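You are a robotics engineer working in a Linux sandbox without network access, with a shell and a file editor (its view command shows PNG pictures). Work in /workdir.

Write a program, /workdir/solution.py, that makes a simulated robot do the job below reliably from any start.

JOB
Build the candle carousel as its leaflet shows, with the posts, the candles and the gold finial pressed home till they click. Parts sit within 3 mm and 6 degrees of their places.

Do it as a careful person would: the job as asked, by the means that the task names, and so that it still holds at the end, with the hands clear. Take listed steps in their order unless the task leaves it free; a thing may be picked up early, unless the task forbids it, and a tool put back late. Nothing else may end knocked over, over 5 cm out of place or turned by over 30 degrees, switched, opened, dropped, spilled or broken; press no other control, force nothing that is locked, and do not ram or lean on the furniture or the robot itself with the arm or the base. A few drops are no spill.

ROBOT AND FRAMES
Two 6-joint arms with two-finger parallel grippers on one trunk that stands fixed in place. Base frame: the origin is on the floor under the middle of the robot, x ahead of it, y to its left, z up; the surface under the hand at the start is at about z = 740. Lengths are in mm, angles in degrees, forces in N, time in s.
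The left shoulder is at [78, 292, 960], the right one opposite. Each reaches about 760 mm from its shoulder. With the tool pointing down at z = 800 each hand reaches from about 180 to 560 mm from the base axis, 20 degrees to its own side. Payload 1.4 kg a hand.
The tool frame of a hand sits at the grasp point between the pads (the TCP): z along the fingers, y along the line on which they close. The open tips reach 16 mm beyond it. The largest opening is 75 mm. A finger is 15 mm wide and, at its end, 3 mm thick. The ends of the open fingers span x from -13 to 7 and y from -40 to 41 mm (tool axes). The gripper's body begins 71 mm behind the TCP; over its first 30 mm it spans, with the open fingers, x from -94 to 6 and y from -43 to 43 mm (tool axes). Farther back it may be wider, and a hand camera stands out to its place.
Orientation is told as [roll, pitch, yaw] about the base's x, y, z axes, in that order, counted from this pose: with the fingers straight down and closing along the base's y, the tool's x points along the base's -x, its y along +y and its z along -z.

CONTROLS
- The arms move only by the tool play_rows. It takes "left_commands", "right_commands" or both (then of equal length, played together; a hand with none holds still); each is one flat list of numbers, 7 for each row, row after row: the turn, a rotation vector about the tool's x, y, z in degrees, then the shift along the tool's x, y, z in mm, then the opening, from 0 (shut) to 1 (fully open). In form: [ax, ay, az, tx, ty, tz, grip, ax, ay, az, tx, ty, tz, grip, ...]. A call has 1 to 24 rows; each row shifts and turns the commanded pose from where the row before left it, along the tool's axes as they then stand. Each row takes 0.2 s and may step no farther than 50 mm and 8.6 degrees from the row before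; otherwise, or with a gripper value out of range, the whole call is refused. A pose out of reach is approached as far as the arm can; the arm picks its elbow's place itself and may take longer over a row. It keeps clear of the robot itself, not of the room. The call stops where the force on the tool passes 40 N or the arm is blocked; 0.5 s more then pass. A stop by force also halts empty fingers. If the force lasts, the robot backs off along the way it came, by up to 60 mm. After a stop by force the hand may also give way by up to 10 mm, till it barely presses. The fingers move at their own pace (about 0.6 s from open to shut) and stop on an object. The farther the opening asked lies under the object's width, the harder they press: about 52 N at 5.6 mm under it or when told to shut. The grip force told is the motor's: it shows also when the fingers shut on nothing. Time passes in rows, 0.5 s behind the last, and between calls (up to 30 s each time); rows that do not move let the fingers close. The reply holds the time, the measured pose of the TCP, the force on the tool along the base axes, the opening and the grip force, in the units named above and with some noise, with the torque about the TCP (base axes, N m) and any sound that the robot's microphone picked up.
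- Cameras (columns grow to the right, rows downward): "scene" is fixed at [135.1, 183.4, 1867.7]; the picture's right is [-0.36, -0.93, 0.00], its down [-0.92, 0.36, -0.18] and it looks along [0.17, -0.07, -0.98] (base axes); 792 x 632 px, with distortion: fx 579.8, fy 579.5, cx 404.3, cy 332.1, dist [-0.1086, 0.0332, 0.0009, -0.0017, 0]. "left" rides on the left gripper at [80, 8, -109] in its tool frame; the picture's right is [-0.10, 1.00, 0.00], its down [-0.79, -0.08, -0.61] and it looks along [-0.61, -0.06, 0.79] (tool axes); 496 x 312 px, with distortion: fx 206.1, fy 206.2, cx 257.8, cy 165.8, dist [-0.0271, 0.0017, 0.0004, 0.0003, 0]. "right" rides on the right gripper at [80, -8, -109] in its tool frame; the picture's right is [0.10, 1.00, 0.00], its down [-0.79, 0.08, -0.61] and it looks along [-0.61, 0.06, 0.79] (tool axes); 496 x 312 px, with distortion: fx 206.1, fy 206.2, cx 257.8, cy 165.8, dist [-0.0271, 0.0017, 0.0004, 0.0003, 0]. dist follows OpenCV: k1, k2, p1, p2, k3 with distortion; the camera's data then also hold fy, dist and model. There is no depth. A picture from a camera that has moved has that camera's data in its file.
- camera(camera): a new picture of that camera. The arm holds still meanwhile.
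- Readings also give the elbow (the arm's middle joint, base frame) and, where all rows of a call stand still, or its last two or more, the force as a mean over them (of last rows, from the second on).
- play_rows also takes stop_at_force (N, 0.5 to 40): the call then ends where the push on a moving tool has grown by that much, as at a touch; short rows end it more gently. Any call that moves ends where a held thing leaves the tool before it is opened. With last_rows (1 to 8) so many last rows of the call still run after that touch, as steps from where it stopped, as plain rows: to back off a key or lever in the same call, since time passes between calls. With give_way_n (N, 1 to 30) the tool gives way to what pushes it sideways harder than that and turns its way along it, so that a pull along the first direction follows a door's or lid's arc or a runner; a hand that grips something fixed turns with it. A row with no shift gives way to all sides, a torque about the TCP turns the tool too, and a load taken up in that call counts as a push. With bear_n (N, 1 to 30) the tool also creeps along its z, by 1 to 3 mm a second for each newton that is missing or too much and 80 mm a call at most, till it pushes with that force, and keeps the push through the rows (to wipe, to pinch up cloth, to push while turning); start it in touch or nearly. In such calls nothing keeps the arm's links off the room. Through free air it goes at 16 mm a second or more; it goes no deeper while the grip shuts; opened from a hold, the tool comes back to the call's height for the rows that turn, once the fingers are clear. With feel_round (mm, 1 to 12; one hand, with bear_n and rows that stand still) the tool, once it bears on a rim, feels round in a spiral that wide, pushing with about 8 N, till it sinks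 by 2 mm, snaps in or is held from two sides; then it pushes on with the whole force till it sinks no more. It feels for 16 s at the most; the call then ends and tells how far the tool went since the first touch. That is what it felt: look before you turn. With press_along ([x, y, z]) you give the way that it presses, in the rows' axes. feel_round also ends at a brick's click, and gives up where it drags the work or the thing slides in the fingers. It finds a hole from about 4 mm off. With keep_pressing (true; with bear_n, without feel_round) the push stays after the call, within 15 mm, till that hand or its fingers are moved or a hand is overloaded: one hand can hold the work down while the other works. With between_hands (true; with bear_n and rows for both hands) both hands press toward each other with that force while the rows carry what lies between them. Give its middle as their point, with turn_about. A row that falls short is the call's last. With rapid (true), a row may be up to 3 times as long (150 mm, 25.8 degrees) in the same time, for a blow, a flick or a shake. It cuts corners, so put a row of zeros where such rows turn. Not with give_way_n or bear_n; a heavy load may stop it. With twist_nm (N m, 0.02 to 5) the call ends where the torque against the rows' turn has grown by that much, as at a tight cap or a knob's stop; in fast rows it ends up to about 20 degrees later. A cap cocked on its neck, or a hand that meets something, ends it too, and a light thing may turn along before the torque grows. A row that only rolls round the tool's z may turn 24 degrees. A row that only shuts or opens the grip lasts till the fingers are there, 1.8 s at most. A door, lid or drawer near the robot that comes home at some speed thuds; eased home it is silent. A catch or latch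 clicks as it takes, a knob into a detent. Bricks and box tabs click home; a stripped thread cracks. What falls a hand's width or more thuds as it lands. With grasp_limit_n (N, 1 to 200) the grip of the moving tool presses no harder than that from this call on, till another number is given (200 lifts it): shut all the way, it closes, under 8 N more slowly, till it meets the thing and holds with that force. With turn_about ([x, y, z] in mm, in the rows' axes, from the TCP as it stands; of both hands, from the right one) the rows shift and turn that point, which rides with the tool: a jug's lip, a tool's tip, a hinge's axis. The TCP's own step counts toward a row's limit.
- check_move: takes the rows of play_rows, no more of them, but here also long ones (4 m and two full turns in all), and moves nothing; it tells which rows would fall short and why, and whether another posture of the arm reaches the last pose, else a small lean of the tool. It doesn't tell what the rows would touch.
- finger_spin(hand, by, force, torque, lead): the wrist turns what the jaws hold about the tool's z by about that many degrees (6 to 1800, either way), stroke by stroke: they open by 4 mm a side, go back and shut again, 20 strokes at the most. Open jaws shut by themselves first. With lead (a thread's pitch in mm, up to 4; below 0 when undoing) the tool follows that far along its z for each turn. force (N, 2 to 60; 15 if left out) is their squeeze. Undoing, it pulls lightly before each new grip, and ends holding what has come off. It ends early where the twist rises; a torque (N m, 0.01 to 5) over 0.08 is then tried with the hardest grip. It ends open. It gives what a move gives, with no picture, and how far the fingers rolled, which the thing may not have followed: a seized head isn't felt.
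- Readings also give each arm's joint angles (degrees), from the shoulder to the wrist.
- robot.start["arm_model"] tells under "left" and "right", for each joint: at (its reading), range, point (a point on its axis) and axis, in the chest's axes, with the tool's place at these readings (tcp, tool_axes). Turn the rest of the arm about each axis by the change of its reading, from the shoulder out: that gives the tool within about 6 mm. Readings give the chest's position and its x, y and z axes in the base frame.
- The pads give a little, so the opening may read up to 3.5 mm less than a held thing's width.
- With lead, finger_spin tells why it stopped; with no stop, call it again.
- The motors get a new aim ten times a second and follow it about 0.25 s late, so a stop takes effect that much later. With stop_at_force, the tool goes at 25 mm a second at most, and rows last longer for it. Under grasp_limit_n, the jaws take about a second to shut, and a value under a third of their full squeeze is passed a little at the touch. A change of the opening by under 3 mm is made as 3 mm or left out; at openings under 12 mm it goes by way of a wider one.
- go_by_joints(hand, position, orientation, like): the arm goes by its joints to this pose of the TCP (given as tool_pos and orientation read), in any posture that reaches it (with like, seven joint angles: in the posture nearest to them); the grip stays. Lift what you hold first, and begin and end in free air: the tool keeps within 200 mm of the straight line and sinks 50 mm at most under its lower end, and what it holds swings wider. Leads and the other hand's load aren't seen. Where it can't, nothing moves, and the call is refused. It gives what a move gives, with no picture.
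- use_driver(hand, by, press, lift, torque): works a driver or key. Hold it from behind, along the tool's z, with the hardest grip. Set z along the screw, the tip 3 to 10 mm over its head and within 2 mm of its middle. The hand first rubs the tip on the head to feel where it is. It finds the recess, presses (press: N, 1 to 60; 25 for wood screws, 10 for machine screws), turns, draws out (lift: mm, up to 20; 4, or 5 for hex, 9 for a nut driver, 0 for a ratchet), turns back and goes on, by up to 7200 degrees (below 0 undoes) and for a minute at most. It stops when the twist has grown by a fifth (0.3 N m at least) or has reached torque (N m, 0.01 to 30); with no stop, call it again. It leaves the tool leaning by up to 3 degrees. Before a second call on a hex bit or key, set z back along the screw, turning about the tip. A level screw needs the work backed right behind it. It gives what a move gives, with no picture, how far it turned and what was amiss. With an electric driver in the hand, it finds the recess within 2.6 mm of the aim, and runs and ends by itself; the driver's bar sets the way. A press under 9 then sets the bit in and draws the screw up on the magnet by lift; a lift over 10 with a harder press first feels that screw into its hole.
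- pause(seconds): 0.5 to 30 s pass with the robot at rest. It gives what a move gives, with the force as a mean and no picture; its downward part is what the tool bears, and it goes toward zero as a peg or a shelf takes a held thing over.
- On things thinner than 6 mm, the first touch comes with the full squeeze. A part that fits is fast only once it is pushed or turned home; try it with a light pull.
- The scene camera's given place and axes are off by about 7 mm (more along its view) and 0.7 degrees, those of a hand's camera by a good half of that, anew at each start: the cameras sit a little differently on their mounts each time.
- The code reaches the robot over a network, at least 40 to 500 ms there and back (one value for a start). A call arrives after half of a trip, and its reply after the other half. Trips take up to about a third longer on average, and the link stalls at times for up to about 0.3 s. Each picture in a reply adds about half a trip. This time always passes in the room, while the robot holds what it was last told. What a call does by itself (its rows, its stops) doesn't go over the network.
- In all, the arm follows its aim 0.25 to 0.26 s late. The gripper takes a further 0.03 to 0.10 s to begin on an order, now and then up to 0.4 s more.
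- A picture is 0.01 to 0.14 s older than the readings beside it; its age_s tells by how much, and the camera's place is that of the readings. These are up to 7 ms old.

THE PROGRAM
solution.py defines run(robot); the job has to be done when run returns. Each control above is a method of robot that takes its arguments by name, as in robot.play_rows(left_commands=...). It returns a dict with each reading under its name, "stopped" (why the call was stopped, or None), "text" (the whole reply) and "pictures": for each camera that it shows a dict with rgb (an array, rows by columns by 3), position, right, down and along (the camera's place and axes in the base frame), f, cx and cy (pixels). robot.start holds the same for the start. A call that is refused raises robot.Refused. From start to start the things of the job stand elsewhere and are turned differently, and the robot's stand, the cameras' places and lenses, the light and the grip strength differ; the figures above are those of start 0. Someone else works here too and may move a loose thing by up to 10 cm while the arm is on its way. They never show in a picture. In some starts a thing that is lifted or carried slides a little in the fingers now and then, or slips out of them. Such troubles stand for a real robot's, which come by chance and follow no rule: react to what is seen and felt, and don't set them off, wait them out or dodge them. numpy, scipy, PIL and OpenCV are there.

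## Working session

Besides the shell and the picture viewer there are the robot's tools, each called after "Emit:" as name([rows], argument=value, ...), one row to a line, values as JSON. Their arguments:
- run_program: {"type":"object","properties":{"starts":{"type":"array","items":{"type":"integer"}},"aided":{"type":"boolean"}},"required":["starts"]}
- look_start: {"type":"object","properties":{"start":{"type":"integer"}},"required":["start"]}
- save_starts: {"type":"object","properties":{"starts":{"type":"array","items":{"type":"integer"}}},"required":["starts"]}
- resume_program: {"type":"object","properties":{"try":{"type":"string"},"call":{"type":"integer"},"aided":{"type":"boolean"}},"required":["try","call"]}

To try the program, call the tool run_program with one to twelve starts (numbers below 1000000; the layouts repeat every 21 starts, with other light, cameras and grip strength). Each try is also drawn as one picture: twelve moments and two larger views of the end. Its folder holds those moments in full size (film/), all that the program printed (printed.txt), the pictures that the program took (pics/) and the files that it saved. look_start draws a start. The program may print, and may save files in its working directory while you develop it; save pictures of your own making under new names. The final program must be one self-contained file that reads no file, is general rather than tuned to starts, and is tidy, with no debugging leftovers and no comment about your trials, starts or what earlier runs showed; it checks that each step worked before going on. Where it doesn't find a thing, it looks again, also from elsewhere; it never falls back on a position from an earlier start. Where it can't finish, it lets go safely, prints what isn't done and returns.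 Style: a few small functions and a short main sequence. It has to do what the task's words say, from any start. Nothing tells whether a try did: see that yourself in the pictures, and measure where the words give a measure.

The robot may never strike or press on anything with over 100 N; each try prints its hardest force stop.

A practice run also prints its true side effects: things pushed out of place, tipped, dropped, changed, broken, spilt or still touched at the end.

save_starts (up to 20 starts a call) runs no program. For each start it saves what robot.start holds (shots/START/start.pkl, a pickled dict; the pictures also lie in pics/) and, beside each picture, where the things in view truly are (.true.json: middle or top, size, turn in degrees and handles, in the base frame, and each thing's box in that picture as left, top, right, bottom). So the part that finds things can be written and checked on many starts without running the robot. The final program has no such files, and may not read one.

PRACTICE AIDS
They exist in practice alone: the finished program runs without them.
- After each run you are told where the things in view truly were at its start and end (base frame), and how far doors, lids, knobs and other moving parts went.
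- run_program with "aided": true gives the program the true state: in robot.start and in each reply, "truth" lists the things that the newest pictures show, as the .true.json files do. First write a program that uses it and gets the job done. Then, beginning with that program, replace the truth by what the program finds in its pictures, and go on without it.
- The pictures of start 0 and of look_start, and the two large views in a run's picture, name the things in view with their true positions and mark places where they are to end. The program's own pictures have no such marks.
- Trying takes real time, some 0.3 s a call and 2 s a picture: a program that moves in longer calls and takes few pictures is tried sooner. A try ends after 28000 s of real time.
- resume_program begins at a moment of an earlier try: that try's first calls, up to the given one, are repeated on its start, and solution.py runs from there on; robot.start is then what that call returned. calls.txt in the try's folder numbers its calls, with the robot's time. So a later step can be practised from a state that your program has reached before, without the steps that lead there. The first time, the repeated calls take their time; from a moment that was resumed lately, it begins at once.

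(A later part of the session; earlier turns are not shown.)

```bash
cd /workdir && cat src/j_plan.py src/k_find.py
```

```text
# ---------------------------------------------------------------- choosing grips

# Where a part is gripped: height on its axis, how near the fingertips, its width there; how far it slides into
# its seat and how well it has to be aimed; whether it clicks; and the leans of the hand to its axis, best first.
Part = namedtuple("Part", "height tips width travel aim clicks leans")
PARTS = {
    "base": Part(44, 4, 5, 0, 0, False, (30, 20, 40, 10, 50)),
    "turntable": Part(122, 2, 11.8, 31.5, 1.5, False, (20, 30, 10, 40, 50, 60, 75)),
    "toadstool": Part(31.5, 8, 31, 9.6, 1.5, False, (46, 42, 50, 30, 15, 0, 60, 75)),
    "tree": Part(36, 8, 26, 9.6, 1.5, False, (46, 42, 50, 30, 15, 0, 60, 75)),
    "post": Part(95, 2, 18, 13, 1.1, True, (25, 15, 35, 5, 45, 60, 75)),
    "candle": Part(48, 4, 13.9, 10.7, 1.1, True, (25, 33, 15, 42, 5, 52, -10, 60, 75)),
    "bridge": Part(10, 10, 28, 54, 0.7, False, (25, 35, 15, 0, 42, -15)),
    "fan": Part(20.5, 10, 28.8, 33.2, 1.1, False, (35, 44, 25, 50, 15, 0)),
    "finial": Part(17.5, 9, 21.6, 9.2, 1.4, True, (56, 62, 70, 84, 100, 115, 45, 35, 25, 15, -84, -68, -52)),
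}
Grip = namedtuple("Grip", "score side lean pick")
GAPE, LIFT = 20, 35


def hold(name, lean):
    """The tool's pose on a part."""
    part, R = PARTS[kind(name)], facing(0, lean * DEG)
    return pose(part.height * UP - R @ [0.35 * part.tips - 4, 0, part.tips], R)


def tool_poses(name, P, H, skews=(0,)):
    """The tool's poses on a part at pose P, with the hold H turned round the part's axis.

    A lying part can also be taken askew; the fingers then turn it."""
    middle = pose(carry(P, PARTS[kind(name)].height * UP))
    if kind(name) == "bridge":
        spins, skews = np.array([0, np.pi]), (0,)
    elif P[2, 2] < 0.7:
        spins = np.arctan2(P[2, 1], P[2, 0]) + np.arctan2(H[0, 1], H[1, 1]) + np.array([0, np.pi])
    else:
        spins, skews = np.arange(-170, 171, 10) * DEG - np.arctan2(P[1, 0], P[0, 0]) + np.arctan2(H[0, 1], H[1, 1]), (0,)
    return [middle @ pose([0, 0, 0], rz(skew * DEG)) @ inv(middle) @ P @ pose([0, 0, 0], rz(spin)) @ H
            for spin in spins for skew in skews]


def off_floor(T, floor):
    """Tool pose T, raised where the fingertips would touch what the part rests on."""
    lowest = max(TABLE + 2, floor + 4 * (floor > TABLE + 10))
    return lifted(T, max(0, lowest - carry(T, box((-4, 5.5), (-15, 15), (15,)))[:, 2].min()))


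def comfort(room, T, rise):
    """How well the joints suit tool pose T and a rise from it; below zero if they do not."""
    q, reserve = room.reserve(T)
    if reserve > 4:
        reserve = min(reserve, room.reserve(lifted(T, rise + 12))[1])
    return 20 + min(reserve, 20) - 4 * (q[4] ** 2 + 0.5 * q[5] ** 2) if reserve > 4 else -1


def elbow_room(room, T, hand, rise):
    """A score up to 34 for the space round the hand at T and above it; below zero if there is none."""
    narrow = room.clearance(T, hand, tips=20)
    if narrow > 2:
        narrow = min(narrow, room.clearance(lifted(T, rise), hand, tips=20))
    return 3 * min(narrow, 8) + 0.5 * min(narrow, 20) if narrow > 2 else -100


def best_pose(room, name, P, poses, rise):
    """The best of some tool poses on a part at pose P, with its score; (-1, None) if none will do."""
    hand, best = hand_shape(room.side, PARTS[kind(name)].width + GAPE), (-1, None)
    options = [(comfort(room, T, rise) - 50 * (T[:3, 1] @ P[:3, 2]) ** 2, T) for T in poses]
    for score, T in sorted(options, key=lambda option: -option[0]):
        if score > 0 and score + 34 > best[0]:
            best = max(best, (score + elbow_room(room, T, hand, rise), T), key=lambda option: option[0])
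    return best


def holds(world, name, P, rise, among=None, changed=None):
    """The ways to hold a part at pose P, as ((side, lean), (score, tool pose))."""
    floor = carry(P, world.shape(name).extent)[:, 2].min()
    for side in SIDES:
        room = Room(world, side, P[0, 3] + 35, changed=(changed or {}) | {name: P})
        for lean in PARTS[kind(name)].leans:
            if among is None or (side, lean) in among:
                poses = [off_floor(T, floor) for T in tool_poses(name, P, hold(name, lean), range(-30, 31, 10))]
                score, T = best_pose(room, name, P, poses, rise)
                if score > 0:
                    yield (side, lean), (score, T)


def placing(world, name, P, rise):
    """The best tool pose that puts a held part at pose P, with its score."""
    side = world.parent[name]
    room = Room(world, side, P[0, 3] + 35)
    return best_pose(room, name, P, tool_poses(name, P, world.relative(name, side)), rise)


def best_grip(name, picks, places, tried):
    """The best grip that serves both to pick a part up and to place it, or None. Grips that were tried count less."""
    leans = PARTS[kind(name)].leans
    grips = [Grip(min(a, b) + 0.3 * (a + b) - 1.5 * leans.index(lean) - 8 * tried[name, side, lean], side, lean, pick)
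             for (side, lean), (a, pick) in picks.items() if (side, lean) in places for b in places[side, lean][:1]]
    return max(grips, key=lambda grip: grip.score, default=None)


def rise_from(name):
    return PARTS[kind(name)].travel + 10


def lift_for(name):
    return max(LIFT, rise_from(name))


def seatings(world, name, goal, changed=None):
    """The ways to hold a part in its seat; a figure only so that the camera sees the peg under it."""
    among = set(product(SIDES, PARTS[kind(name)].leans[:3])) if kind(name) in FIGURES else None
    return dict(holds(world, name, goal, rise_from(name), among, changed))


def choose_grip(world, name, goal, tried):
    places = seatings(world, name, goal)
    return best_grip(name, dict(holds(world, name, world.pose(name), lift_for(name), places)), places, tried)


def choose_spin(world, name, seats, tried):
    """The turn of the turntable that gives the best grip on a figure; 0 if none gains anything."""
    P, picks, options = world.pose("turntable"), dict(holds(world, name, world.pose(name), LIFT)), []
    for seat in seats if picks else ():
        facings = [np.angle(complex(*carry(inv(P), SHOULDERS[side])[:2]) / complex(*seat[:2])) for side in SIDES]
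        for angle in [0, *facings]:
            turned = P @ pose([0, 0, 0], rz(angle))
            changed = {other: turned @ inv(P) @ world.pose(other) for other in ["turntable", *world.riders("turntable")]}
            places = seatings(world, name, turned @ pose(seat), changed)
            grip = best_grip(name, picks, places, tried)
            score = grip.score if grip else max((score - 60 for score, _ in places.values()), default=-100)
            options.append((score - 4 * bool(angle) - abs(angle) / (20 * DEG), angle))
    return max(options, default=(0, 0))[1]


def free_poses(world, name):
    """Poses in which a part can rest on the table with room round it, the handiest first."""
    others = cKDTree(np.vstack([carry(world.pose(other), world.shape(other).skin)[:, :2]
                                for other in world.things() if name not in world.chain(other)]))
    spots, chosen, patch = np.mgrid[300:561:20, -300:461:20].reshape(2, -1).T, [], PATCHES[kind(name)]
    for spot in sorted(spots[others.query(spots)[0] > min(SHAPES[kind(name)].radius, 60) + 40],
                       key=lambda spot: np.hypot(2 * (spot[0] - 400), spot[1] - world.pose("base")[1, 3])):
        if all(np.linalg.norm(spot - other) > 70 for other in chosen) and len(chosen) < 8:
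            chosen.append(spot)
            for tilt in sorted({0, *patch.tilts}):
                for yaw in range(0, 360 if tilt else patch.period or 1, 45):
                    yield resting(name, tilt, yaw * DEG, spot)


def choose_relay(world, name, goal, tried):
    """A grip and a pose on the table that lead to a better grip for the goal, or None."""
    picks, places = dict(holds(world, name, world.pose(name), LIFT)), seatings(world, name, goal)
    best = 0, None
    for P in free_poses(world, name) if picks and places else ():
        there = dict(holds(world, name, P, LIFT, picks | places))
        first, second = best_grip(name, picks, there, tried), best_grip(name, there, places, tried)
        if first and second and min(first.score, second.score) > best[0]:
            best = min(first.score, second.score), (first, P)
        if best[0] > GOOD_GRIP + 10:
            break
    return best[1]


def buildable(world, P):
    """Whether the hands can bring the parts to their seats on a base at pose P."""
    changed = {"base": P}
    for names, parent, seats in STEPS:
        for name, seat in zip(names, sorted(seats, key=lambda seat: -carry(changed[parent], seat)[0])):
            goal = changed[parent] @ pose(seat)
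            if parent == "base" and all(score < 52 for _, (score, _) in holds(world, name, goal, rise_from(name), None, changed)):
                return False
            changed[name] = goal
    return True


def choose_base_pose(world):
    """The nearest pose of the base at which the carousel can be built, or None."""
    P = world.pose("base")
    others = cKDTree(np.vstack([carry(world.pose(name), world.shape(name).skin)[:, :2]
                                for name in world.things() if "base" not in world.chain(name)]))
    moves = [np.array([x, y, 0, 0, 0, angle * DEG]) for x in range(0, -141, -20) for y in range(-80, 81, 20)
             for angle in (0, -22, 22, -45, 45)]
    for move in sorted(moves, key=lambda move: np.hypot(np.linalg.norm(move[:2]) / 45, move[5] / (28 * DEG)))[1:]:
        if others.query(P[:2, 3] + np.outer([0.5, 1], move[:2]))[0].min() > 120 \
                and buildable(world, nudged(P, move)) and buildable(world, nudged(P, 0.7 * move)):
            return nudged(P, move)
    return None


GOOD_GRIP = 85
FIGURES = ("toadstool", "tree")
STEPS = [
    (["turntable"], "base", [(0, 0, 25.5)]),
    (["toadstool 1", "toadstool 2", "tree"], "turntable", [(x, y, 8) for x, y in PEGS]),
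    (["post 1", "post 2"], "base", [(x, y, 20) for x, y in SOCKETS]),
    (["candle 1", "candle 2", "candle 3", "candle 4"], "base", [(x, y, 20) for x, y in CUPS]),
    (["bridge"], "base", [(0, 0, 150)]),
    (["fan"], "turntable", [(0, 0, 145.4)]),
    (["finial"], "turntable", [(0, 0, 169.4)]),
]


# ---------------------------------------------------------------- finding things

# How a thing shows from afar: its main paint, the height of that patch on its axis and its size; after how many
# degrees it looks the same when upright; and the tilts at which it can rest.
Patch = namedtuple("Patch", "paint height size period tilts")
PATCHES = {
    "base": Patch(WALNUT, 16, 55, 180, (0,)),
    "block": Patch(PINE, 20, 45, 180, (0,)),
    "fan": Patch(RED, 22, 10, 45, (0,)),
    "turntable": Patch(PINE, 8, 30, 0, (0, 106)),
    "bridge": Patch(GREEN, 10, 50, 180, (0,)),
    "post": Patch(PINE, 66, 35, 0, (90,)),
    "candle": Patch(RED, 32, 16, 0, (90,)),
    "toadstool": Patch(RED, 36, 10, 0, (0, 77)),
    "tree": Patch(GREEN, 30, 11, 0, (0, 95)),
    "finial": Patch(BRASS, 14, 8, 0, (84, 0)),
}
Guess = namedtuple("Guess", "parent local deviations odds")
ALIKE = np.eye(5)
ALIKE[BRASS, [WALNUT, PINE]] = ALIKE[PINE, BRASS] = 0.7
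FIELD = np.mgrid[150:701:4, -640:721:4].transpose(1, 2, 0)


def resting(name, tilt, yaw, place, floor=TABLE):
    """The pose of a thing that rests on a level surface, with its patch over place."""
    R = rz(yaw) @ ry(tilt * DEG)
    foot = np.r_[place[:2] - PATCHES[kind(name)].height * R[:2, 2], floor - (SHAPES[kind(name)].extent @ R[2]).min()]
    return pose(foot, R)


def over_table(picture, eye):
    """A mask over the field of the places that lie within the table as a picture shows it."""
    seen = carry(eye, np.dstack([FIELD, np.full(FIELD.shape[:2], TABLE)]).reshape(-1, 3))
    pixels = picture.project(seen).reshape(FIELD.shape)
    grey = (look_up(picture.paints[PALE], pixels) > 0.5) & (abs(look_up(picture.rgb[..., 1], pixels) - 0.95) < 0.3)
    grey = cv2.erode(np.uint8(grey & picture.inside(pixels)), np.ones((5, 5)))
    if grey.any():
        cv2.fillConvexPoly(grey, cv2.convexHull(cv2.findNonZero(grey)), 1)
    return cv2.dilate(grey, np.ones((13, 13)))


def floors(world, name):
    """The height of what a thing could rest on, over the field; only a part that was handled can be off the table."""
    heights = np.full(FIELD.shape[:2], TABLE)
    for support, radius, top in (("base", 100, 20), ("turntable", 53, 7.5)):
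        if name in world.handled and kind(name) not in BIG and support in world.parent:
            P = world.pose(support)
            heights[(np.linalg.norm(FIELD - P[:2, 3], axis=2) < radius) & (P[2, 2] > 0.9)] = P[2, 3] + top
    return heights


def unexplained_patches(world, picture, camera, name):
    """Places where the picture shows a thing's paint but nothing else is known to be, the strongest first.

    Each comes with the height of the floor under it."""
    patch, eye, floor = PATCHES[kind(name)], inv(world.pose(camera)), floors(world, name)
    level = (resting(name, patch.tilts[0], 0, np.zeros(2), 0) @ [0, 0, patch.height, 1])[2]
    spots = np.dstack([FIELD, floor + level])
    seen = carry(eye, spots.reshape(-1, 3))
    pixels = picture.project(seen)
    paint = look_up(picture.paints[patch.paint], pixels.reshape(FIELD.shape)).ravel()
    paint *= picture.inside(pixels) & (seen[:, 2] > 0.4 * np.linalg.norm(seen, axis=1))
    painted, hidden = np.flatnonzero(paint > 0.05), np.zeros(len(paint), np.uint8)
    sought = [] if world.parent.get(name) else [name, *world.riders(name)]
    far, known, _ = first_hit(world.bodies(camera, *sought), unit(seen[painted]))
    hidden[painted] = np.isin(known, (patch.paint, PLAIN)) | (far < np.linalg.norm(seen[painted], axis=1) + 6)
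    hidden = cv2.dilate(hidden.reshape(FIELD.shape[:2]), np.ones((3, 3)))
    paint = paint.reshape(hidden.shape) * (1 - hidden) * over_table(picture, eye)
    near, wide = (gaussian_filter(paint, size / 4, mode="constant") for size in (patch.size, 2 * patch.size))
    strength = near - wide
    peaks = (strength == maximum_filter(strength, 7)) & (strength > 0.035)
    best = np.argsort(-strength[peaks])[:6]
    return zip(spots[peaks][best], floor[peaks][best])


def seat_guesses(world, name):
    """The free seats and holes in which a part might stand."""
    homes = [(parent, seats) for names, parent, seats in STEPS if name in names and name in world.handled]
    if kind(name) in ("post", "candle"):
        homes.append(("block", [(*slot, 5) for slot in SLOTS]))
    for parent, seats in homes:
        deviations = doubts([0.7, 0.7, 0.4 if parent == "block" else 2], 1, 6 * (name == "fan"))
        for seat, spin in product(seats, (0, 15, 30) if name == "fan" else (0,)):
            if parent in world.parent and not world.occupied(parent, seat):
                yield Guess(parent, pose(seat, rz(spin * DEG)), deviations, 1.5)


def free_guesses(world, picture, camera, name):
    """The poses in which a thing might rest where a picture shows its paint."""
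    patch, eye = PATCHES[kind(name)], world.pose(camera)[:3, 3]
    former = turn_of(world.pose(name)[:3, :3])[2] if world.riders(name) else 0
    for spot, floor in unexplained_patches(world, picture, camera, name):
        for tilt in patch.tilts:
            period, spread = 360 if tilt else patch.period, 3 + patch.size / 7
            level = (resting(name, tilt, 0, spot, floor) @ [0, 0, patch.height, 1])[2]
            place = eye + (spot - eye) * (level - eye[2]) / (spot[2] - eye[2])
            deviations = doubts([spread, spread, 0.4], 2 * bool(tilt) + 0.1, 6 * bool(period))
            for yaw in former + (np.arange(0, max(period, 1), 15) - period / 2) * DEG:
                yield Guess(None, resting(name, tilt, yaw, place, floor), deviations,
                            1 if tilt == patch.tilts[0] else 0.95 if name in BIG else 0.8)


def likeness(picture, shape, T, others):
    """How well a shape at pose T in the camera is filled with its paints, and how colourless it is round it."""
    corners = picture.project(carry(T, shape.skin))
    low, high = np.maximum(corners.min(0) - 6, 0).astype(int), np.minimum(corners.max(0) + 6, picture.size - 1).astype(int)
    stride = 1 + int((high - low).max()) // 90
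    rows, columns = np.mgrid[low[1]:high[1] + 1:stride, low[0]:high[0] + 1:stride]
    rays = picture.rays(np.c_[columns.ravel(), rows.ravel()])
    far, paint, _ = (v.reshape(*rows.shape, -1)[..., 0] for v in first_hit([(shape, T)], rays))
    other = first_hit(others, rays)[0].reshape(rows.shape)
    inside = (far < other) & (paint < BLACK)
    distance = cv2.distanceTransform(np.uint8((paint < 0) & np.isinf(other)), cv2.DIST_L2, 3) * stride
    ring = (distance > 1.9) & (cv2.distanceTransform(np.uint8(paint < 0), cv2.DIST_L2, 3) * stride < 5 + stride)
    paints = picture.paints[:BLACK, rows, columns]
    filled = (ALIKE[paint[inside]] * paints[:, inside].T).max(1, initial=0).sum() / (inside.sum() + 3)
    return filled, 1 - paints[:, ring].max(0, initial=0).sum() / (ring.sum() + 3)


def search(world, picture, camera, name):
    """Looks for a thing all over a picture, and takes it into the world if it is found. Tells whether it was."""
    shape, eye, from_afar = SHAPES[kind(name)], inv(world.pose(camera)), camera == "scene camera"
    riders = [(world.shape(rider), world.relative(name, rider)) for rider in world.riders(name)]
    fixed, doubted = world.bodies(camera, name, *world.riders(name)), lru_cache(lambda parent: world.spread(camera, parent))

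    def staged(guess):
        frame = eye @ world.pose(guess.parent)
        axes, lever, T = np.kron(np.eye(2), frame[:3, :3]), np.eye(6), frame @ guess.local
        lever[:3, 3:] = np.cross(np.eye(3), T[:3, 3] - frame[:3, 3]).T
        spread = axes * guess.deviations ** 2 @ axes.T + lever @ doubted(guess.parent) @ lever.T
        return T, spread, fixed + [(rider, T @ L) for rider, L in riders]

    def roughly(guess):
        T, spread, others = staged(guess)
        outline = Outline(picture, shape, T, others, eye[:3, 2], 4.0)
        return slide_to_match(picture, outline, T, spread)[1] if len(outline.points) >= 8 else -1

    def closely(guess):
        fit = fit_outline(picture, shape, *staged(guess), eye[:3, 2])
        others = fit and fixed + [(rider, fit[0] @ L) for rider, L in riders]
        return fit[3] * np.prod(likeness(picture, shape, fit[0], others)) if fit else 0, guess, fit

    def moved(guess, T, angle):
        """The guess, brought to where a fit has ended and turned on the spot."""
        P, height = inv(eye) @ T, PATCHES[kind(name)].height * UP
        R = rz(angle + turn_of(P[:3, :3] @ guess.local[:3, :3].T)[2]) @ guess.local[:3, :3]
        return guess._replace(local=pose(np.r_[(carry(P, height) - R @ height)[:2], guess.local[2, 3]], R))

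    guesses = [] if from_afar else list(seat_guesses(world, name))
    if not from_afar or name in world.handled or kind(name) not in ("post", "candle"):
        guesses += free_guesses(world, picture, camera, name)
    fits, taken = [], Counter()
    for guess in sorted(guesses, key=roughly, reverse=True):
        taken[guess.odds] += 1
        if taken[guess.odds] <= 5:
            fits.append(closely(guess))
    for score, guess, fit in sorted(fits, key=lambda option: -option[0])[:2]:
        if score > 0.12 and guess.parent is None:
            fits += [closely(moved(guess, fit[0], angle * DEG)) for angle in ((0, -12, 12) if guess.deviations[5] else (0,))]
    score, guess, fit = max(fits, key=lambda option: option[0] * option[1].odds * (option[0] > SURE), default=(0, 0, 0))
    log('   search', name, '%.2f' % max(score, *(f[0] for f in fits), 0) if score < SURE else '%.2f' % score, guess and guess[0], fit and carry(inv(eye) @ fit[0], shape.middle))  #D
    if score > SURE:
        world.put(name, guess.parent, guess.local, guess.deviations * ([1] if guess.parent else [20, 20, 1, 1, 1, 3]))
        world.learn(camera, name, *fit[:3])
    return score > SURE


def find_spin(world, picture, camera, name, span):
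    """Finds how a thing has turned about its own axis, by up to span degrees, from what stands out on it."""
    marks = [name] + [rider for rider in world.children(name) if kind(rider) in FIGURES]
    fixed, T = world.bodies(camera, *marks), world.relative(camera, name)
    angles, scores = np.arange(-span, span + 1, 2.5) * DEG, []
    for angle in angles:
        bodies = [(world.shape(mark), T @ pose([0, 0, 0], rz(angle)) @ world.relative(name, mark)) for mark in marks]
        matches = []
        for body in bodies:
            outline = Outline(picture, *body, fixed + [other for other in bodies if other is not body], spacing=1.5)
            radius = np.hypot(*outline.points[:, :2].T)
            telling = (body is not bodies[0]) | (radius > MARKED[name][0]) & (radius < MARKED[name][1])
            matches += list(outline.contrast(picture, outline.pixels[:, None], 1.5)[0][telling, 0])
        scores.append(sum(matches) / (len(matches) + 10))
    best = np.argmax(scores - 0.03 * (angles / angles[-1]) ** 2)
    log('   spin of', name, '%.0f' % (angles[best] / DEG), '%.2f' % scores[best], 'next %.2f' % np.max(scores, where=abs(angles - angles[best]) > 9 * DEG, initial=-1))  #D
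    if scores[best] > 0.15:
        world.anchor[name] = world.anchor[name] @ pose([0, 0, 0], rz(angles[best]))
        world.loosen(name, doubts(0, 0, 2), axes=world.anchor[name][:3, :3])
    return scores[best] > 0.15


SURE = 0.36
MARKED = {"base": (60, 98), "turntable": (28, 38), "fan": (0, 80)}
BIG = ["base", "block", "fan", "turntable", "bridge"]
```

```bash
cd /workdir && cat src/l_shop.py src/m_work.py
```

```text
# ---------------------------------------------------------------- looking round

class Trouble(Exception):
    """A step did not go as planned."""


THINGS = BIG + ["toadstool 1", "toadstool 2", "tree", "finial", "post 1", "post 2"] + [f"candle {k}" for k in range(1, 5)]
LOOKOUTS = [(440, 230), (480, -200), (400, 450), (330, 30), (560, 40), (330, -400), (570, 400), (570, -380), (260, 280)]
SAFE_HEIGHT = TABLE + 190


class Shop:
    """The robot at the table, with what it knows."""

    def __init__(self, robot):
        self.robot, self.world = robot, World(robot.start)
        self.arms = {side: Arm(robot, self.world, side) for side in SIDES}
        self.parked, self.hands_seen, self.clicked, self.last_seen, self.tried = set(), set(), set(), {}, Counter()

    def travel(self, side, T, floor=TABLE, step=36.0):
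        """Takes a hand and what it holds to pose T, round everything else."""
        world, arm = self.world, self.arms[side]
        held = world.children(side)
        load = carry(world.relative(side, held[0]), world.shape(held[0]).skin[::3]) if held else ()
        room = Room(world, side, max(T[0, 3], arm.pose()[0, 3]) + 35, floor)
        way = room.route(arm.pose(), T, hand_shape(side, round(max(arm.opening, arm.width))), load)
        if way is None:
            raise Trouble(f"the {side} hand has no free way")
        self.parked.discard(side)
        reply = arm.glide(way, step)
        log('   travel', side, len(way), 'err', gap(T, arm.pose())[:3], 't', reply['t'], heard(reply))  #D
        if reply["stopped"] or np.linalg.norm(gap(T, arm.pose())[:3]) > 25:
            raise Trouble(f"the {side} hand did not arrive")

    def back_off(self, side):
        """Draws a hand away from the work: straight up if it holds a part, else the roomiest way."""
        arm, held = self.arms[side], self.world.children(side)
        T, hand = arm.pose(), self.world.hands[side]
        room = Room(self.world, side, T[0, 3] + 35)
        ways = [(0, rise_from(held[0])), (0, 20)] if held else [(65, 0), (35, 35), (0, 60), (0, 35), (30, 0)]
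        ends = [lifted(T @ pose([0, 0, -back]), up) for back, up in ways]
        narrows = [min(room.clearance(nudged(T, gap(T, X) * share), hand) for share in (0.3, 0.6, 1)) for X in ends]
        if max(narrows) > -50:
            arm.move(ends[np.argmax(np.minimum(narrows, 0 if held else 30))], step=12)

    def park(self, *sides):
        for side in sides:
            if side not in self.parked:
                bearing = (105 if side == "left" else -105) * DEG
                self.travel(side, pose(SHOULDERS[side] + rz(bearing) @ [290, 0, 75], facing(bearing, 15 * DEG)))
                self.parked.add(side)

    def use(self, side):
        """Clears the table for one arm."""
        self.park(*(other for other in SIDES if other != side))
        return self.arms[side]

    def view(self, point, distance, floor=TABLE):
        """Points one hand's camera at a place from about this distance. Gives that hand's side."""
        options = []
        for side in (side for side in SIDES if not self.world.children(side)):
            room, hand = Room(self.world, side, 0, floor), hand_shape(side, 75)
            bearing = np.arctan2(*(point - SHOULDERS[side])[1::-1])
            for tilt, aside, farther in product((0, 12, 25, 40), (0, -25, 25, -50, 50), (1, 1.2, 1.5)):
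                R, ray = (facing(bearing + aside * DEG, angle * DEG) for angle in (tilt, tilt + 20))
                T = pose(point - farther * distance * ray[:, 2] - R @ self.world.stated_mount[side][:3, 3], R)
                cost = abs(tilt - 20) + abs(aside) / 2 + 100 * farther + np.linalg.norm(point - SHOULDERS[side]) / 5
                options.append((cost, room, hand, T))
        for _, room, hand, T in sorted(options, key=lambda option: option[0]):
            if room.reserve(T)[1] > 8 and room.clearance(T, hand) > 22:
                self.use(room.side).opening = 75
                self.travel(room.side, T, floor)
                return room.side
        raise Trouble("no hand can look there")

    def picture(self, side):
        """A picture from a hand's camera, or with side "scene" from the fixed one."""
        if side == "scene":
            return Picture(self.robot.camera(camera=side)["pictures"][side], self.world.tints[side])
        picture, state = self.arms[side].picture(), (side, round(self.arms[side].width / 12))
        if state not in self.hands_seen:
            self.hands_seen.add(state)
            self.world.observe(picture, side + " camera", side)
        return picture

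    def look(self, side, *names, spins=()):
        """Brings the poses of some things up to date. Gives, for those in view, the share that was found.

        spins tells which of them may have turned on the spot, and by how many degrees."""
        world, picture, camera, shares = self.world, self.picture(side), side + " camera", {}
        out, before = [], freeze(self)  #D
        for name in names:
            e, e2 = world.relative(camera, name), world.relative(world.parent[name], name)  #D
            shares[name] = world.observe(picture, camera, name)
            if name in spins and find_spin(world, picture, camera, name, spins[name]):
                shares[name] = world.observe(picture, camera, name)
            if shares[name] is not None: out.append(f'{name} {shares[name]:.2f} ' + '%.1f/%.1f' % tuple(np.linalg.norm(carry(a, world.shape(name).middle) - carry(b, world.shape(name).middle)) for a, b in ((e, world.relative(camera, name)), (e2, world.relative(world.parent[name], name)))))  #D
        snap(self, side, 'look', before=before, names=names, spins=spins); log('   look', len(LOG) - 1, ', '.join(out))  #D
        return {name: share for name, share in shares.items() if share is not None}

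    def follow_up(self, picture, camera, name):
        """Looks for a thing that does not show as expected: it may have turned on the spot, or moved."""
        world, parent = self.world, self.world.parent[name]
        if kind(name) in FIGURES and parent == "turntable":
            find_spin(world, picture, camera, parent, 180)
        elif name == "fan":
            find_spin(world, picture, camera, name, 23)
        found = world.observe(picture, camera, name)
        if found is not None and found < (0.25 if parent else FOUND) and not search(world, picture, camera, name):
            if found < 0.2 and camera != "scene camera" and not parent and not world.children(name):
                self.lose(name)

    def survey(self, side):
        """Checks everything that a camera shows, and looks for what is missing or has moved."""
        world, picture, camera = self.world, self.picture(side), side + " camera"
        before = freeze(self)  #D
        shares = {name: world.observe(picture, camera, name) for name in self.known()}
        log('   survey', side, len(LOG), ', '.join(f'{n} {f:.2f}' for n, f in shares.items() if f is not None))  #D
        for name, found in shares.items():
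            if found is not None and found < FOUND and world.parent[name] not in SIDES and name not in self.clicked:
                self.follow_up(picture, camera, name)
        for name in self.missing():
            search(world, picture, camera, name)
        if side == "scene" and "base" in world.parent and not world.children("base"):
            find_spin(world, picture, camera, "base", 90)
            world.observe(picture, camera, "base")
        snap(self, side, 'survey', before=before)  #D

    def known(self):
        """The things whose places are known, each after what it stands on."""
        return sorted((name for name in THINGS if name in self.world.parent), key=lambda name: len(self.world.chain(name)))

    def missing(self):
        return [name for name in THINGS if name not in self.world.parent]

    def lose(self, name):
        self.last_seen[name] = self.world.pose(name)[:2, 3]
        self.world.forget(name)

    def find_missing(self, first=()):
        """Looks from one place after the other until everything is found."""
        for point in [*(self.last_seen[name] for name in self.missing() if name in self.last_seen), *first, *LOOKOUTS]:
            if self.missing():
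                with suppress(Trouble):
                    self.survey(self.view(np.r_[point, TABLE], 340, SAFE_HEIGHT))

    def take_stock(self):
        self.survey("scene")
        self.park(*SIDES)
        for name in self.world.children(None):
            self.lose(name)
        self.world.reset("scene camera", SCENE_DOUBT)
        self.survey("scene")
        for point in LOOKOUTS[:2]:
            self.survey(self.view(np.r_[point, TABLE], 340, SAFE_HEIGHT))
        self.find_missing([self.world.pose("block")[:2, 3]] if "block" in self.world.parent else [])

    def inspect(self, name):
        """Looks closely at a thing that does not simply stand on the table, to be sure how it lies."""
        side = self.view(carry(self.world.pose(name), self.world.shape(name).middle), 200)
        self.lose(name)
        self.survey(side)
        if name not in self.world.parent:
            raise Trouble(f"the {name} is not where it was")


# ---------------------------------------------------------------- handling parts

class Handler(Shop):
    """Takes parts and puts them down."""

    def landmarks(self, name):
        """The other things that stand on the same foot as this one."""
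        foot = self.world.chain(name)[-1]
        return [other for other in self.known() if other != name and self.world.chain(other)[-1] == foot
                and kind(other) != "candle"]

    def held(self):
        """The part in the fingers, if any."""
        for side, arm in self.arms.items():
            for name in self.world.children(side):
                if arm.width > PARTS[kind(name)].width - 4.5:
                    return name
                print(f"the {name} slipped out of the fingers")
                log('SLIPPED', name, arm.pose()[:3, 3], heard(arm.reply))  #D
                self.lose(name)
        return None

    def reach_for(self, name, side, T):
        """Brings the open fingers round a part, to pose T as the part stands now."""
        world, arm = self.world, self.use(side)
        arm.opening, on_part = PARTS[kind(name)].width + GAPE, inv(world.pose(name)) @ T
        room, hand = Room(world, side, T[0, 3] + 35), hand_shape(side, arm.opening)
        stands = [room.within_reach(lifted(T @ pose([0, 0, -back]), up))
                  for back, up in ((90, 0), (50, 40), (0, 75), (65, 0), (0, 50), (0, 35))]
        stands = (X for X in sorted(stands, key=lambda X: -min(room.clearance(X, hand), 15))
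                  if room.route(X, T, hand) is not None and room.route(arm.pose(), X, hand) is not None)
        self.travel(side, next(stands, lifted(T, LIFT)))
        if self.look(side, *self.landmarks(name), name, spins={"fan": 23}).get(name, 0) < FOUND:
            raise Trouble(f"the {name} is not where it was")
        self.travel(side, world.pose(name) @ on_part, step=15)
        if self.look(side, *self.landmarks(name), name).get(name, 1) < 0.2:
            raise Trouble(f"the {name} is not between the fingers")
        for _ in range(3):
            off = gap(arm.pose(), world.pose(name) @ on_part)[:3] @ arm.pose()[:3, :3]
            log('   grasp err', off)  #D
            if np.abs(off).max() < 2.2:
                break
            arm.move(world.pose(name) @ on_part, 10)
        if np.abs(off).max() > 6:
            raise Trouble(f"the fingers did not get round the {name}")

    def hold_as(self, name, side, middle, R, doubt=0.0):
        """Takes a part to be gripped at a point of the tool's frame, with its axes R known to within doubt degrees."""
        up = PARTS[kind(name)].height * R[:, 2]
        self.world.put(name, side, pose(middle * [1, 0, 1] - up, R), doubts(0))
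        self.world.loosen(name, np.r_[0.7, 0.3, 0.7, np.hypot([0.5, 1.2, 0.5], doubt) * DEG], up)

    def close_on(self, name, side):
        """Shuts the fingers, which centres the part between them and lays it flat against them.

        Tells by how many degrees it lay askew."""
        arm, part = self.arms[side], PARTS[kind(name)]
        arm.grip(0)
        log('   width', arm.width, arm.reply[side + '_grip_force'], heard(arm.reply))  #D
        if not -4 < arm.width - part.width < 2.5:
            arm.grip(part.width + GAPE)
            raise Trouble(f"the fingers did not close on the {name}")
        L, flat = self.world.relative(side, name), np.array([1, 0, 1])
        R = swing(L[:3, 2], unit(L[:3, 2] * flat)) @ L[:3, :3]
        if name == "bridge":
            R = swing(R[:, 0], unit(R[:, 0] * flat)) @ R
        self.hold_as(name, side, carry(L, part.height * UP), R)
        self.world.handled.add(name)
        return abs(np.arcsin(L[1, 2])) / DEG

    def find_hold(self, name):
        """Tries the ways in which a part can have turned in the fingers, and keeps the one that a picture shows."""
        world, side, options = self.world, self.world.parent[name], []
        picture, camera, L = self.picture(side), side + " camera", world.relative(side, name)
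        middle, across = carry(L, PARTS[kind(name)].height * UP), np.cross([0, 1, 0], L[:3, 2])
        for pitch, skew in product((0, -15, 15, -30, 30), repeat=2):
            way = middle, ry(pitch * DEG) @ turn(skew * DEG * across) @ L[:3, :3], 5 * bool(skew)
            self.hold_as(name, side, *way)
            world.allow_slip(name)
            fit = world.fit(picture, camera, name)
            options.append(((fit[3] if fit else 0) - 0.003 * (abs(pitch) + abs(skew)), way))
        score, way = max(options, key=lambda option: option[0])
        log('   find hold', '%.2f' % score, '%.2f' % options[0][0], turn_of(way[1] @ L[:3, :3].T) / DEG)  #D
        self.hold_as(name, side, *(way if score > 0.3 else options[0][1]))
        world.allow_slip(name)
        if name == "fan":
            find_spin(world, picture, camera, name, 23)
        if (world.observe(picture, camera, name) or 0) < FOUND:
            raise Trouble(f"the {name} sits badly in the fingers")

    def check_grip(self, name):
        if self.held() != name:
            raise Trouble(f"the {name} is lost")

    def check_hold(self, name, *others, spins=()):
        """Makes sure that a part is still in the fingers and finds how it sits there. Gives the others that were seen."""
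        self.check_grip(name)
        shares = self.look(self.world.parent[name], *others, name, spins=spins)
        if shares.pop(name, 1) < FOUND:
            self.find_hold(name)
        return {other for other, share in shares.items() if share >= FOUND}

    def take(self, name, grip):
        self.tried[name, grip.side, grip.lean] += 1
        self.reach_for(name, grip.side, grip.pick)
        askew, arm = self.close_on(name, grip.side), self.arms[grip.side]
        arm.move(lifted(arm.pose(), lift_for(name)), step=10)
        log('   lifted', arm.width, 'askew %.0f' % askew, heard(arm.reply))  #D
        self.check_grip(name)
        if askew > 7:
            self.find_hold(name)
        self.check_hold(name, spins={"fan": 23})
        log('   in hand', D(gap(self.world.anchor[name], self.world.relative(grip.side, name))))  #D

    def let_go(self, name, side, parent, local, deviations):
        """Opens the fingers on a part that now rests at a pose in its parent, and draws the hand back."""
        self.arms[side].relax()
        self.arms[side].grip(PARTS[kind(name)].width + GAPE)
        self.world.put(name, parent, local, deviations)
        self.back_off(side)

    def carrying(self, name, S, T):
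        """The tool's pose, turned as near to T as can be, that gives the held part the place and the axis of S."""
        L = self.world.relative(self.world.parent[name], name)
        R = T[:3, :3] @ L[:3, :3]
        R = swing(R[:, 2], S[:3, 2]) @ R
        if name == "bridge":
            R = swing(R[:, 0], S[:3, 0] * np.sign(S[:3, 0] @ R[:, 0])) @ R
        return pose(S[:3, 3], R) @ inv(L)

    def set_down(self, name, poses):
        """Puts the held part on the table, in the first of these poses that the hand can give it."""
        side = self.world.parent[name]
        arm = self.arms[side]
        for P in poses:
            T = placing(self.world, name, P, 25)[1]
            if T is not None:
                break
        else:
            raise Trouble(f"there is no place for the {name}")
        self.travel(side, lifted(T, 25))
        with suppress(Trouble):
            self.check_hold(name)
        self.check_grip(name)
        arm.follow(arm.line(lifted(self.carrying(name, P, T), -3), 4))
        here = self.world.pose(name)
        rest = pose(np.r_[here[:2, 3], P[2, 3]], swing(here[:3, 2], P[:3, 2]) @ here[:3, :3])
        self.let_go(name, side, None, rest, doubts([4, 4, 0.4], 0.2 if P[2, 2] > 0.7 else 2, 5))
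        self.look(side, name)
```

```bash
cd /workdir && cat src/n_seat.py src/o_build.py
```

```text
# ---------------------------------------------------------------- seating a part

# The spots that are tried in turn round the place where a seat seems to be: away from the arm, and to its left.
TRIES = [(0, 0), (0, 0), (-2.2, 0), (2.2, 0), (0, 0)]
CREEP_SCATTER = {0: 0.1 * DEG, 2: 0.2 * DEG, 3: 0.22 * DEG, 4: 0.14 * DEG, 5: 0.14 * DEG}
DIP = np.eye(6)[1]


class Seating:
    """Brings the held part into one seat."""

    def __init__(self, handler, name, parent, seat):
        self.handler, self.world, self.name, self.parent, self.seat = handler, handler.world, name, parent, seat
        self.side, self.part = handler.world.parent[name], PARTS[kind(name)]
        self.arm, self.shift, self.stance = handler.arms[self.side], np.zeros(3), None

    def target(self, height):
        return pose(self.shift) @ self.world.pose(self.parent) @ pose(self.seat + height * UP)

    def goal(self, height):
        return self.handler.carrying(self.name, self.target(height), self.stance)

    def off(self):
        """Where the part's foot is from its seat."""
        return self.world.relative(self.parent, self.name)[:3, 3] - self.seat

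    def say(self, tag):  #D
        w, r = self.world, self.arm.reply; L = w.relative(self.parent, self.name)  #D
        log('   ', tag, self.off() @ w.pose(self.parent)[:3, :3].T @ rz(self.arm.motors[0]), 'tilt %.1f' % (np.hypot(*L[:2, 2]) / DEG), 'yaw %.1f' % (np.arctan(L[1, 0] / L[0, 0]) / DEG) if self.name == 'bridge' else '', 'F', np.round(r.get(self.side + '_mean force', r[self.side + '_contact_force'])), 't', r['t'], heard(r))  #D

    def look(self, spin=0):
        spins = {"turntable": spin} if spin and kind(self.name) in FIGURES else ()
        others = [other for other in self.handler.known() if "base" in self.world.chain(other) and kind(other) != "candle"]
        if not self.handler.check_hold(self.name, *others, spins=spins) - {"toadstool 1", "toadstool 2", "tree"}:
            raise Trouble("the base is not where it was")

    def landing(self, q, rim):
        """By how much the part misses at a rim, and leans, if the shoulder alone lowers it from joint angles q;
        and the angle that the shoulder has to go for each mm."""
        marks = np.array([(*socket, 0) for socket in SOCKETS] if self.name == "bridge" else [(0, 0, 0)])
        seat, L = inv(self.target(rim)), self.world.relative(self.side, self.name)
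        now, lower = (seat @ self.world.tool_at(self.side, q + angle * DIP) @ L for angle in (0, 0.01))
        fall = now[2, 3] - lower[2, 3]
        there = nudged(now, gap(now, lower) * now[2, 3] / fall)
        return np.r_[(carry(there, marks) - np.sign(now[0, 0]) * marks)[:, :2].ravel(), 15 * there[:2, 2]], 0.01 / fall

    def miss(self, rim):
        """By how many mm the part would miss at a rim if it were lowered from where it is."""
        miss = self.landing(self.arm.motors + self.arm.slack, rim)[0]
        return np.hypot(miss[:-2:2], miss[1:-2:2]).max()

    def line_up(self, rim):
        """Corrects the aim with one joint at a time. Tells whether there was anything to correct."""
        for count in range(5):
            q, options = self.arm.motors + self.arm.slack, []
            miss = self.landing(q, rim)[0]
            log('      miss', miss, 'z %.1f' % self.off()[2])  #D
            if self.miss(rim) < self.part.aim or self.off()[2] < rim + 2:
                return count > 0
            for joint, scatter in CREEP_SCATTER.items():
                rate = (self.landing(q + np.eye(6)[joint] * 1e-3, rim)[0] - miss) * 1e3
                angle = np.clip(-rate @ miss / (rate @ rate), -DEG, DEG)
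                options.append((np.sum((miss + rate * angle) ** 2) + rate @ rate * scatter ** 2, joint, angle))
            log('      creep', min(options)[1] + 1, '%.2f' % (min(options)[2] / DEG))  #D
            self.arm.creep(*min(options)[1:])
        return True

    def hover(self, rim, above):
        """Holds the part some way above a rim, so that the shoulder alone can lower it in. Tells whether it does."""
        q = self.world.solve(self.side, self.goal(rim))
        q -= above * self.landing(q, rim)[1] * DIP
        if margin(q) < 1.5:
            return False
        self.arm.move(self.world.tool_at(self.side, q), step=6)
        self.say('hover')  #D
        self.look(spin=20)
        if self.miss(rim) < 9 and self.line_up(rim):
            self.look()
            self.line_up(rim)
        return self.miss(rim) < 2.5 * self.part.aim

    def sink(self, height, enough, step):
        """Lowers the part, with a light push if need be. Tells whether it got down far enough."""
        for beyond in (0, 7):
            self.arm.follow(self.arm.line(self.goal(height - beyond), step))
            self.say('sink')  #D
            self.handler.check_grip(self.name)
            if self.off()[2] < enough:
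                return True
        return False

    def enter(self, rim):
        """Lowers the part past the rim and down to its seat. Tells whether it got there."""
        arm, loose = self.arm, 5 if self.part.clicks else 2.5
        arm.creep(1, (self.off()[2] - rim + 2.5) * self.landing(arm.motors, rim)[1])
        self.say('drop')  #D
        if not (self.sink(rim - 7.5, rim - 4.5, 2) and self.sink(-2.5, loose, 4)):
            return False
        arm.relax()
        self.world.loosen(self.side + " play", 2 * PLAY)
        self.look()
        self.say('in')  #D
        return arm.clicked or np.hypot(*self.off()[:2]) < 5 and self.off()[2] < loose + 1.5

    def thread(self, stance, spot):
        """One try to get the part into its seat, with the tool turned about as in this stance."""
        arm, planned, self.stance = self.arm, self.target(0)[:3, 3], stance
        self.handler.travel(self.side, lifted(stance, self.part.travel + 22))
        self.look(spin=60)
        if np.linalg.norm(self.target(0)[:3, 3] - planned) > 10:
            log('   seat moved', self.target(0)[:3, 3] - planned)  #D
            return False
        if self.name == "bridge":
            arm.move(self.goal(self.part.travel + 8), step=6)
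            self.look()
        rim, above = (17, 10) if self.name == "bridge" else (self.part.travel, 6)
        self.shift = rz(arm.motors[0]) @ [*spot, 0]
        if self.hover(rim, above) and self.enter(rim):
            return True
        self.say('MISS')  #D
        arm.move(lifted(arm.pose(), max(self.part.travel + 16 - self.off()[2], 5)), step=6)
        self.look(spin=60)
        return False

    def push(self, newtons):
        """A downward force, leaning outward the more the harder it is, which spares the wrist."""
        return newtons * (rz(self.arm.motors[0])[:, 0] * newtons / 200 - UP)

    def can_press(self):
        foot = self.world.relative(self.side, self.name)[:3, 3]
        return np.abs(deflection(self.arm.motors, self.push(40), foot)[3:]).max() < 19 * DEG

    def press(self):
        """Pushes the part down, harder and harder, till it clicks."""
        arm = self.arm
        q, foot, level = arm.motors + arm.slack, self.world.relative(self.side, self.name)[:3, 3], self.off()[2]
        for newtons in (8, 15, 22, 28, 34, 40, 45, 50):
            if arm.clicked:
                break
            reply = arm.follow([q] * 2, [self.push(newtons - 3), self.push(newtons)], foot, 2)
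            self.say(f'press {newtons}')  #D
            if reply["stopped"] or self.off()[2] < min(level, 0) - 5 - 0.35 * newtons:
                break
        if not arm.clicked:
            arm.relax()
            raise Trouble(f"the {self.name} did not click")

    def release(self):
        """Lets go, and checks that the part stays in its seat."""
        world, name, parent = self.world, self.name, self.parent
        R = world.relative(parent, name)[:3, :3]
        home, spin = pose(self.seat, swing(R[:, 2], UP) @ R), 0.5 if name == "bridge" else 5
        self.handler.let_go(name, self.side, parent, home, doubts([0.8, 0.8, 2.5], 1.5, spin))
        shares = self.handler.look(self.side, *self.handler.landmarks(name), name, spins={name: 60} if name == "turntable" else ())
        off, seen = gap(world.anchor[name], world.relative(parent, name)), shares.get(name, 0) >= FOUND
        log('   seated', name, D(off), 'clicked', self.arm.clicked, seen)  #D
        if self.arm.clicked or seen and np.hypot(*off[:2]) < 4 and off[2] < min(self.part.travel - 3, 8):
            firm = self.arm.clicked or not self.part.clicks
            world.put(name, parent, nudged(world.anchor[name], off * [0, 0, not firm, 0, 0, 1]), doubts(0.35, 0.5, spin / 2))
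        elif seen:
            world.put(name, None, world.pose(name), doubts(1, 1, spin))
            raise Trouble(f"the {name} does not sit right")
        else:
            self.handler.lose(name)
            raise Trouble(f"the {name} does not show in its seat")


# ---------------------------------------------------------------- building

class Builder(Handler):
    """Goes through the leaflet's steps."""

    def __init__(self, robot):
        super().__init__(robot)
        self.spins, self.stock_taken, self.actions = 0, False, Counter()

    def done(self, name, parent):
        return self.world.parent.get(name) == parent and (name in self.clicked or not PARTS[kind(name)].clicks)

    def open_steps(self):
        """The steps that are not done, each with the parts that it still lacks."""
        steps = [([name for name in names if not self.done(name, parent)], parent, seats) for names, parent, seats in STEPS]
        return [step for step in steps if step[0]]

    def free_seats(self, parent, seats):
        """The seats that may be filled next: any peg, else the farthest one."""
        free = sorted((np.array(seat, float) for seat in seats if not self.world.occupied(parent, seat)),
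                      key=lambda seat: -carry(self.world.pose(parent), seat)[0])
        return free if parent == "turntable" else free[:1]

    def finish(self, seating):
        """Presses the part home if it takes that and the hand stands well for it, and lets go."""
        if seating.part.clicks and (seating.arm.clicked or seating.can_press()):
            seating.press()
            self.clicked.add(seating.name)
        seating.release()

    def insert(self, name, parent, seats):
        """Brings the held part into one of some seats."""
        world = self.world
        self.arms[world.parent[name]].clicked = False
        for spot in TRIES:
            ways = [(*placing(world, name, world.pose(parent) @ pose(seat), rise_from(name)), seat) for seat in seats]
            score, stance, seat = max(ways, key=lambda way: way[0])
            log('  try', name, spot, '%.0f' % score)  #D
            if stance is None:
                self.set_down(name, free_poses(world, name))
                raise Trouble(f"the {name} could not reach its seat as it was held")
            seating = Seating(self, name, parent, seat)
            if seating.thread(stance, spot):
                return self.finish(seating)
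        raise Trouble(f"the {name} did not go into its seat")

    def press_home(self, name, parent, seats):
        """Takes a part that sits loosely in its seat from above, and presses it home."""
        world = self.world
        seat = min(np.array(seats, float), key=lambda seat: np.linalg.norm(seat - world.anchor[name][:3, 3]))
        ways = holds(world, name, world.pose(name), 15, set(product(SIDES, range(5, 43))))
        (side, lean), (_, T) = max(ways, key=lambda way: way[1][0] - abs(way[0][1] - 22) / 2, default=[(None, None)] * 2)
        if side is None:
            raise Trouble(f"no hand can press the {name}")
        log(name, 'regrip', side, lean)  #D
        self.reach_for(name, side, T)
        self.arms[side].clicked = False
        self.close_on(name, side)
        self.finish(Seating(self, name, parent, seat))

    def spin_turntable(self, angle):
        """Turns the turntable by its shaft, by up to this angle."""
        world, strokes = self.world, []
        P, way = world.pose("turntable"), int(np.sign(angle))
        for side, lean in product(SIDES, (15, 30, 45)):
            room, hand, run = Room(world, side, P[0, 3] + 35), hand_shape(side, PARTS["turntable"].width + GAPE), []
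            for T in tool_poses("turntable", P, hold("turntable", lean))[::way]:
                score = comfort(room, T, 0)
                run = run + [(score, T)] if score > 0 and room.clearance(T, hand) > 6 else []
                part = run[-max(round(abs(angle) / (10 * DEG)), 2) - 1:]
                if len(part) > 1:
                    strokes.append((10 * len(part) + min(score for score, _ in part), side, [T for _, T in part]))
        if not strokes:
            raise Trouble("no hand can turn the turntable")
        _, side, poses = max(strokes, key=lambda stroke: stroke[0])
        log('  spin', angle / DEG, side, len(poses))  #D
        arm = self.arms[side]
        self.reach_for("turntable", side, poses[0])
        arm.grip(0)
        L, start, P = world.relative(side, "turntable"), arm.pose(), world.pose("turntable")
        arm.follow([world.solve(side, P @ pose([0, 0, 0], rz(way * 5 * DEG * k)) @ inv(P) @ start)
                    for k in range(1, 2 * len(poses) - 1)])
        R = (inv(world.pose("base")) @ arm.pose() @ L)[:3, :3]
        log('   spun', (inv(world.pose("base")) @ arm.pose() @ L)[:3, 3], arm.reply[side + '_contact_force'], arm.width, heard(arm.reply))  #D
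        self.let_go("turntable", side, "base", pose(STEPS[0][2][0], swing(R[:, 2], UP) @ R), doubts(0.35, 0.5, 4))
        self.look(side, "base", "turntable", *world.children("turntable"), spins={"turntable": 40})

    def slide_base(self, goal):
        """Slides the bare base by its pin to a pose."""
        world, options, P = self.world, [], self.world.pose("base")
        log('move base', D(gap(P, goal)))  #D
        for side, lean in product(SIDES, PARTS["base"].leans):
            room = Room(world, side)
            poses = [T for T in tool_poses("base", P, hold("base", lean)) if comfort(room, goal @ inv(P) @ T, 25) > 25]
            options.append((*best_pose(room, "base", P, poses, 25), side))
        score, T, side = max(options, key=lambda option: option[0])
        if score < 0:
            raise Trouble("no hand can reach the base")
        arm = self.arms[side]
        self.reach_for("base", side, T)
        arm.grip(0)
        L = world.relative(side, "base")
        path = arm.line(goal @ inv(L), 8)
        arm.follow(path, [3.5 * UP + unit(gap(P, goal)[:3])] * len(path))
        now = arm.pose() @ L
        log('   dragged', D(gap(goal, now)), arm.reply[side + '_contact_force'], arm.width)  #D
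        flat = pose(np.r_[now[:2, 3], TABLE], swing(now[:3, 2], UP) @ now[:3, :3])
        self.let_go("base", side, None, flat, doubts([5, 5, 0.3], 0.1, 6))
        self.look(side, "base")

    def bring_base_near(self):
        """Puts the bare base where the hands can build on it, if it does not stand so."""
        for _ in range(3):
            goal = None if buildable(self.world, self.world.pose("base")) else choose_base_pose(self.world)
            if goal is None:
                return
            self.slide_base(goal)

    def relay(self, name, goals):
        """Puts a part down elsewhere or the other way up, so that it can be taken as one of these goals needs."""
        way = next(filter(None, (choose_relay(self.world, name, goal, self.tried) for goal in goals)), None)
        if not way:
            raise Trouble(f"no hand can take the {name} to its seat")
        log('relay', way[0][:3], way[1][:3, 3], way[1][:3, 2])  #D
        self.take(name, way[0])
        self.set_down(name, [way[1], *free_poses(self.world, name)])

    def locate(self, names, parent):
        """Makes sure where these parts are, and what they go on. Gives those that were found."""
        world = self.world
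        self.survey("scene")
        if parent in self.missing() or set(names) & set(self.missing()):
            self.find_missing()
        names = [name for name in names if name in world.parent]
        if not names or parent not in world.parent:
            raise Trouble("a part cannot be found")
        for name in names:
            P = world.pose(name)
            if world.parent[name] is None and (P[2, 2] < 0.7 or P[2, 3] > TABLE + 10 or name == "finial"):
                self.inspect(name)
        return [name for name in names if world.parent[name] != parent]

    def fetch(self, names, parent, seats):
        """Takes one of these parts so that it can go into one of these seats, or does what that needs first."""
        world, names = self.world, self.locate(names, parent)
        if not names:
            return
        if not world.children("base"):
            self.bring_base_near()
        seats = self.free_seats(parent, seats)
        goals = [world.pose(parent) @ pose(seat) for seat in seats]
        options = [(grip, name) for name in names for goal in goals if (grip := choose_grip(world, name, goal, self.tried))]
        grip, name = max(options, key=lambda option: option[0].score, default=(None, names[0]))
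        log(name, grip and '%.0f %s %d' % grip[:3], 't', max(a.reply['t'] for a in self.arms.values()))  #D
        may_spin = kind(name) in FIGURES and self.spins < 2 and not (grip and grip.score > GOOD_GRIP)
        angle = choose_spin(world, name, seats, self.tried) if may_spin else 0
        self.spins = self.spins + 1 if angle else 0
        if angle:
            self.spin_turntable(angle)
        elif grip:
            self.take(name, grip)
        else:
            self.relay(name, goals)

    def advance(self, names, parent, seats):
        """Does the next thing that a step needs."""
        held, loose = self.held(), [name for name in names if self.world.parent.get(name) == parent]
        if not self.stock_taken:
            self.take_stock()
            self.stock_taken = True
        elif held in names and parent in self.world.parent:
            self.insert(held, parent, self.free_seats(parent, seats))
        elif held:
            self.set_down(held, free_poses(self.world, held))
        elif loose:
            self.press_home(loose[0], parent, seats)
        else:
            self.fetch(names, parent, seats)

    def recover(self, troubles):
        """Draws the hands back and looks round; after repeated trouble puts the held part aside."""
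        name = self.held()
        for side, arm in self.arms.items():
            if side not in self.parked:
                if not self.world.children(side):
                    arm.grip(min(75, max(arm.opening, arm.width + GAPE)))
                if troubles > 1:
                    self.world.loosen(side + " offsets", np.full(6, 0.3 * DEG))
                self.back_off(side)
                self.survey(side)
        if not name and troubles > 1:
            self.park(*SIDES)
        self.survey("scene")
        if name and troubles % 2 == 0:
            self.set_down(name, free_poses(self.world, name))

    def build(self):
        """Works till all steps are done, or till one part has taken too many goes."""
        troubles, shaken = Counter(), False
        while steps := self.open_steps():
            stage = len(steps), len(steps[0][0])
            self.actions[stage] += 1
            if self.actions[stage] > PATIENCE:
                return
            try:
                if shaken:
                    shaken = False
                    self.recover(troubles[stage])
                else:
                    self.advance(*steps[0])
            except (Trouble, self.robot.Refused) as trouble:
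                print(trouble)
                log('TROUBLE', trouble)  #D
                troubles[stage], shaken = troubles[stage] + 1, True

    def review(self):
        """A last look at the carousel and round it, for a part that has come off again."""
        with suppress(Trouble, self.robot.Refused):
            if "base" in self.world.parent:
                self.survey(self.view(lifted(self.world.pose("base"), 60)[:3, 3], 300))
            self.park(*SIDES)
            self.survey("scene")

    def clear_hands(self):
        """Puts down whatever is still held and takes both hands away."""
        for _ in range(3):
            with suppress(Trouble, self.robot.Refused):
                if name := self.held():
                    self.back_off(self.world.parent[name])
                    self.set_down(name, free_poses(self.world, name))
        for side, _ in product(SIDES, range(3)):
            with suppress(Trouble, self.robot.Refused):
                if side not in self.parked:
                    self.back_off(side)
                    self.park(side)


PATIENCE = 24
```

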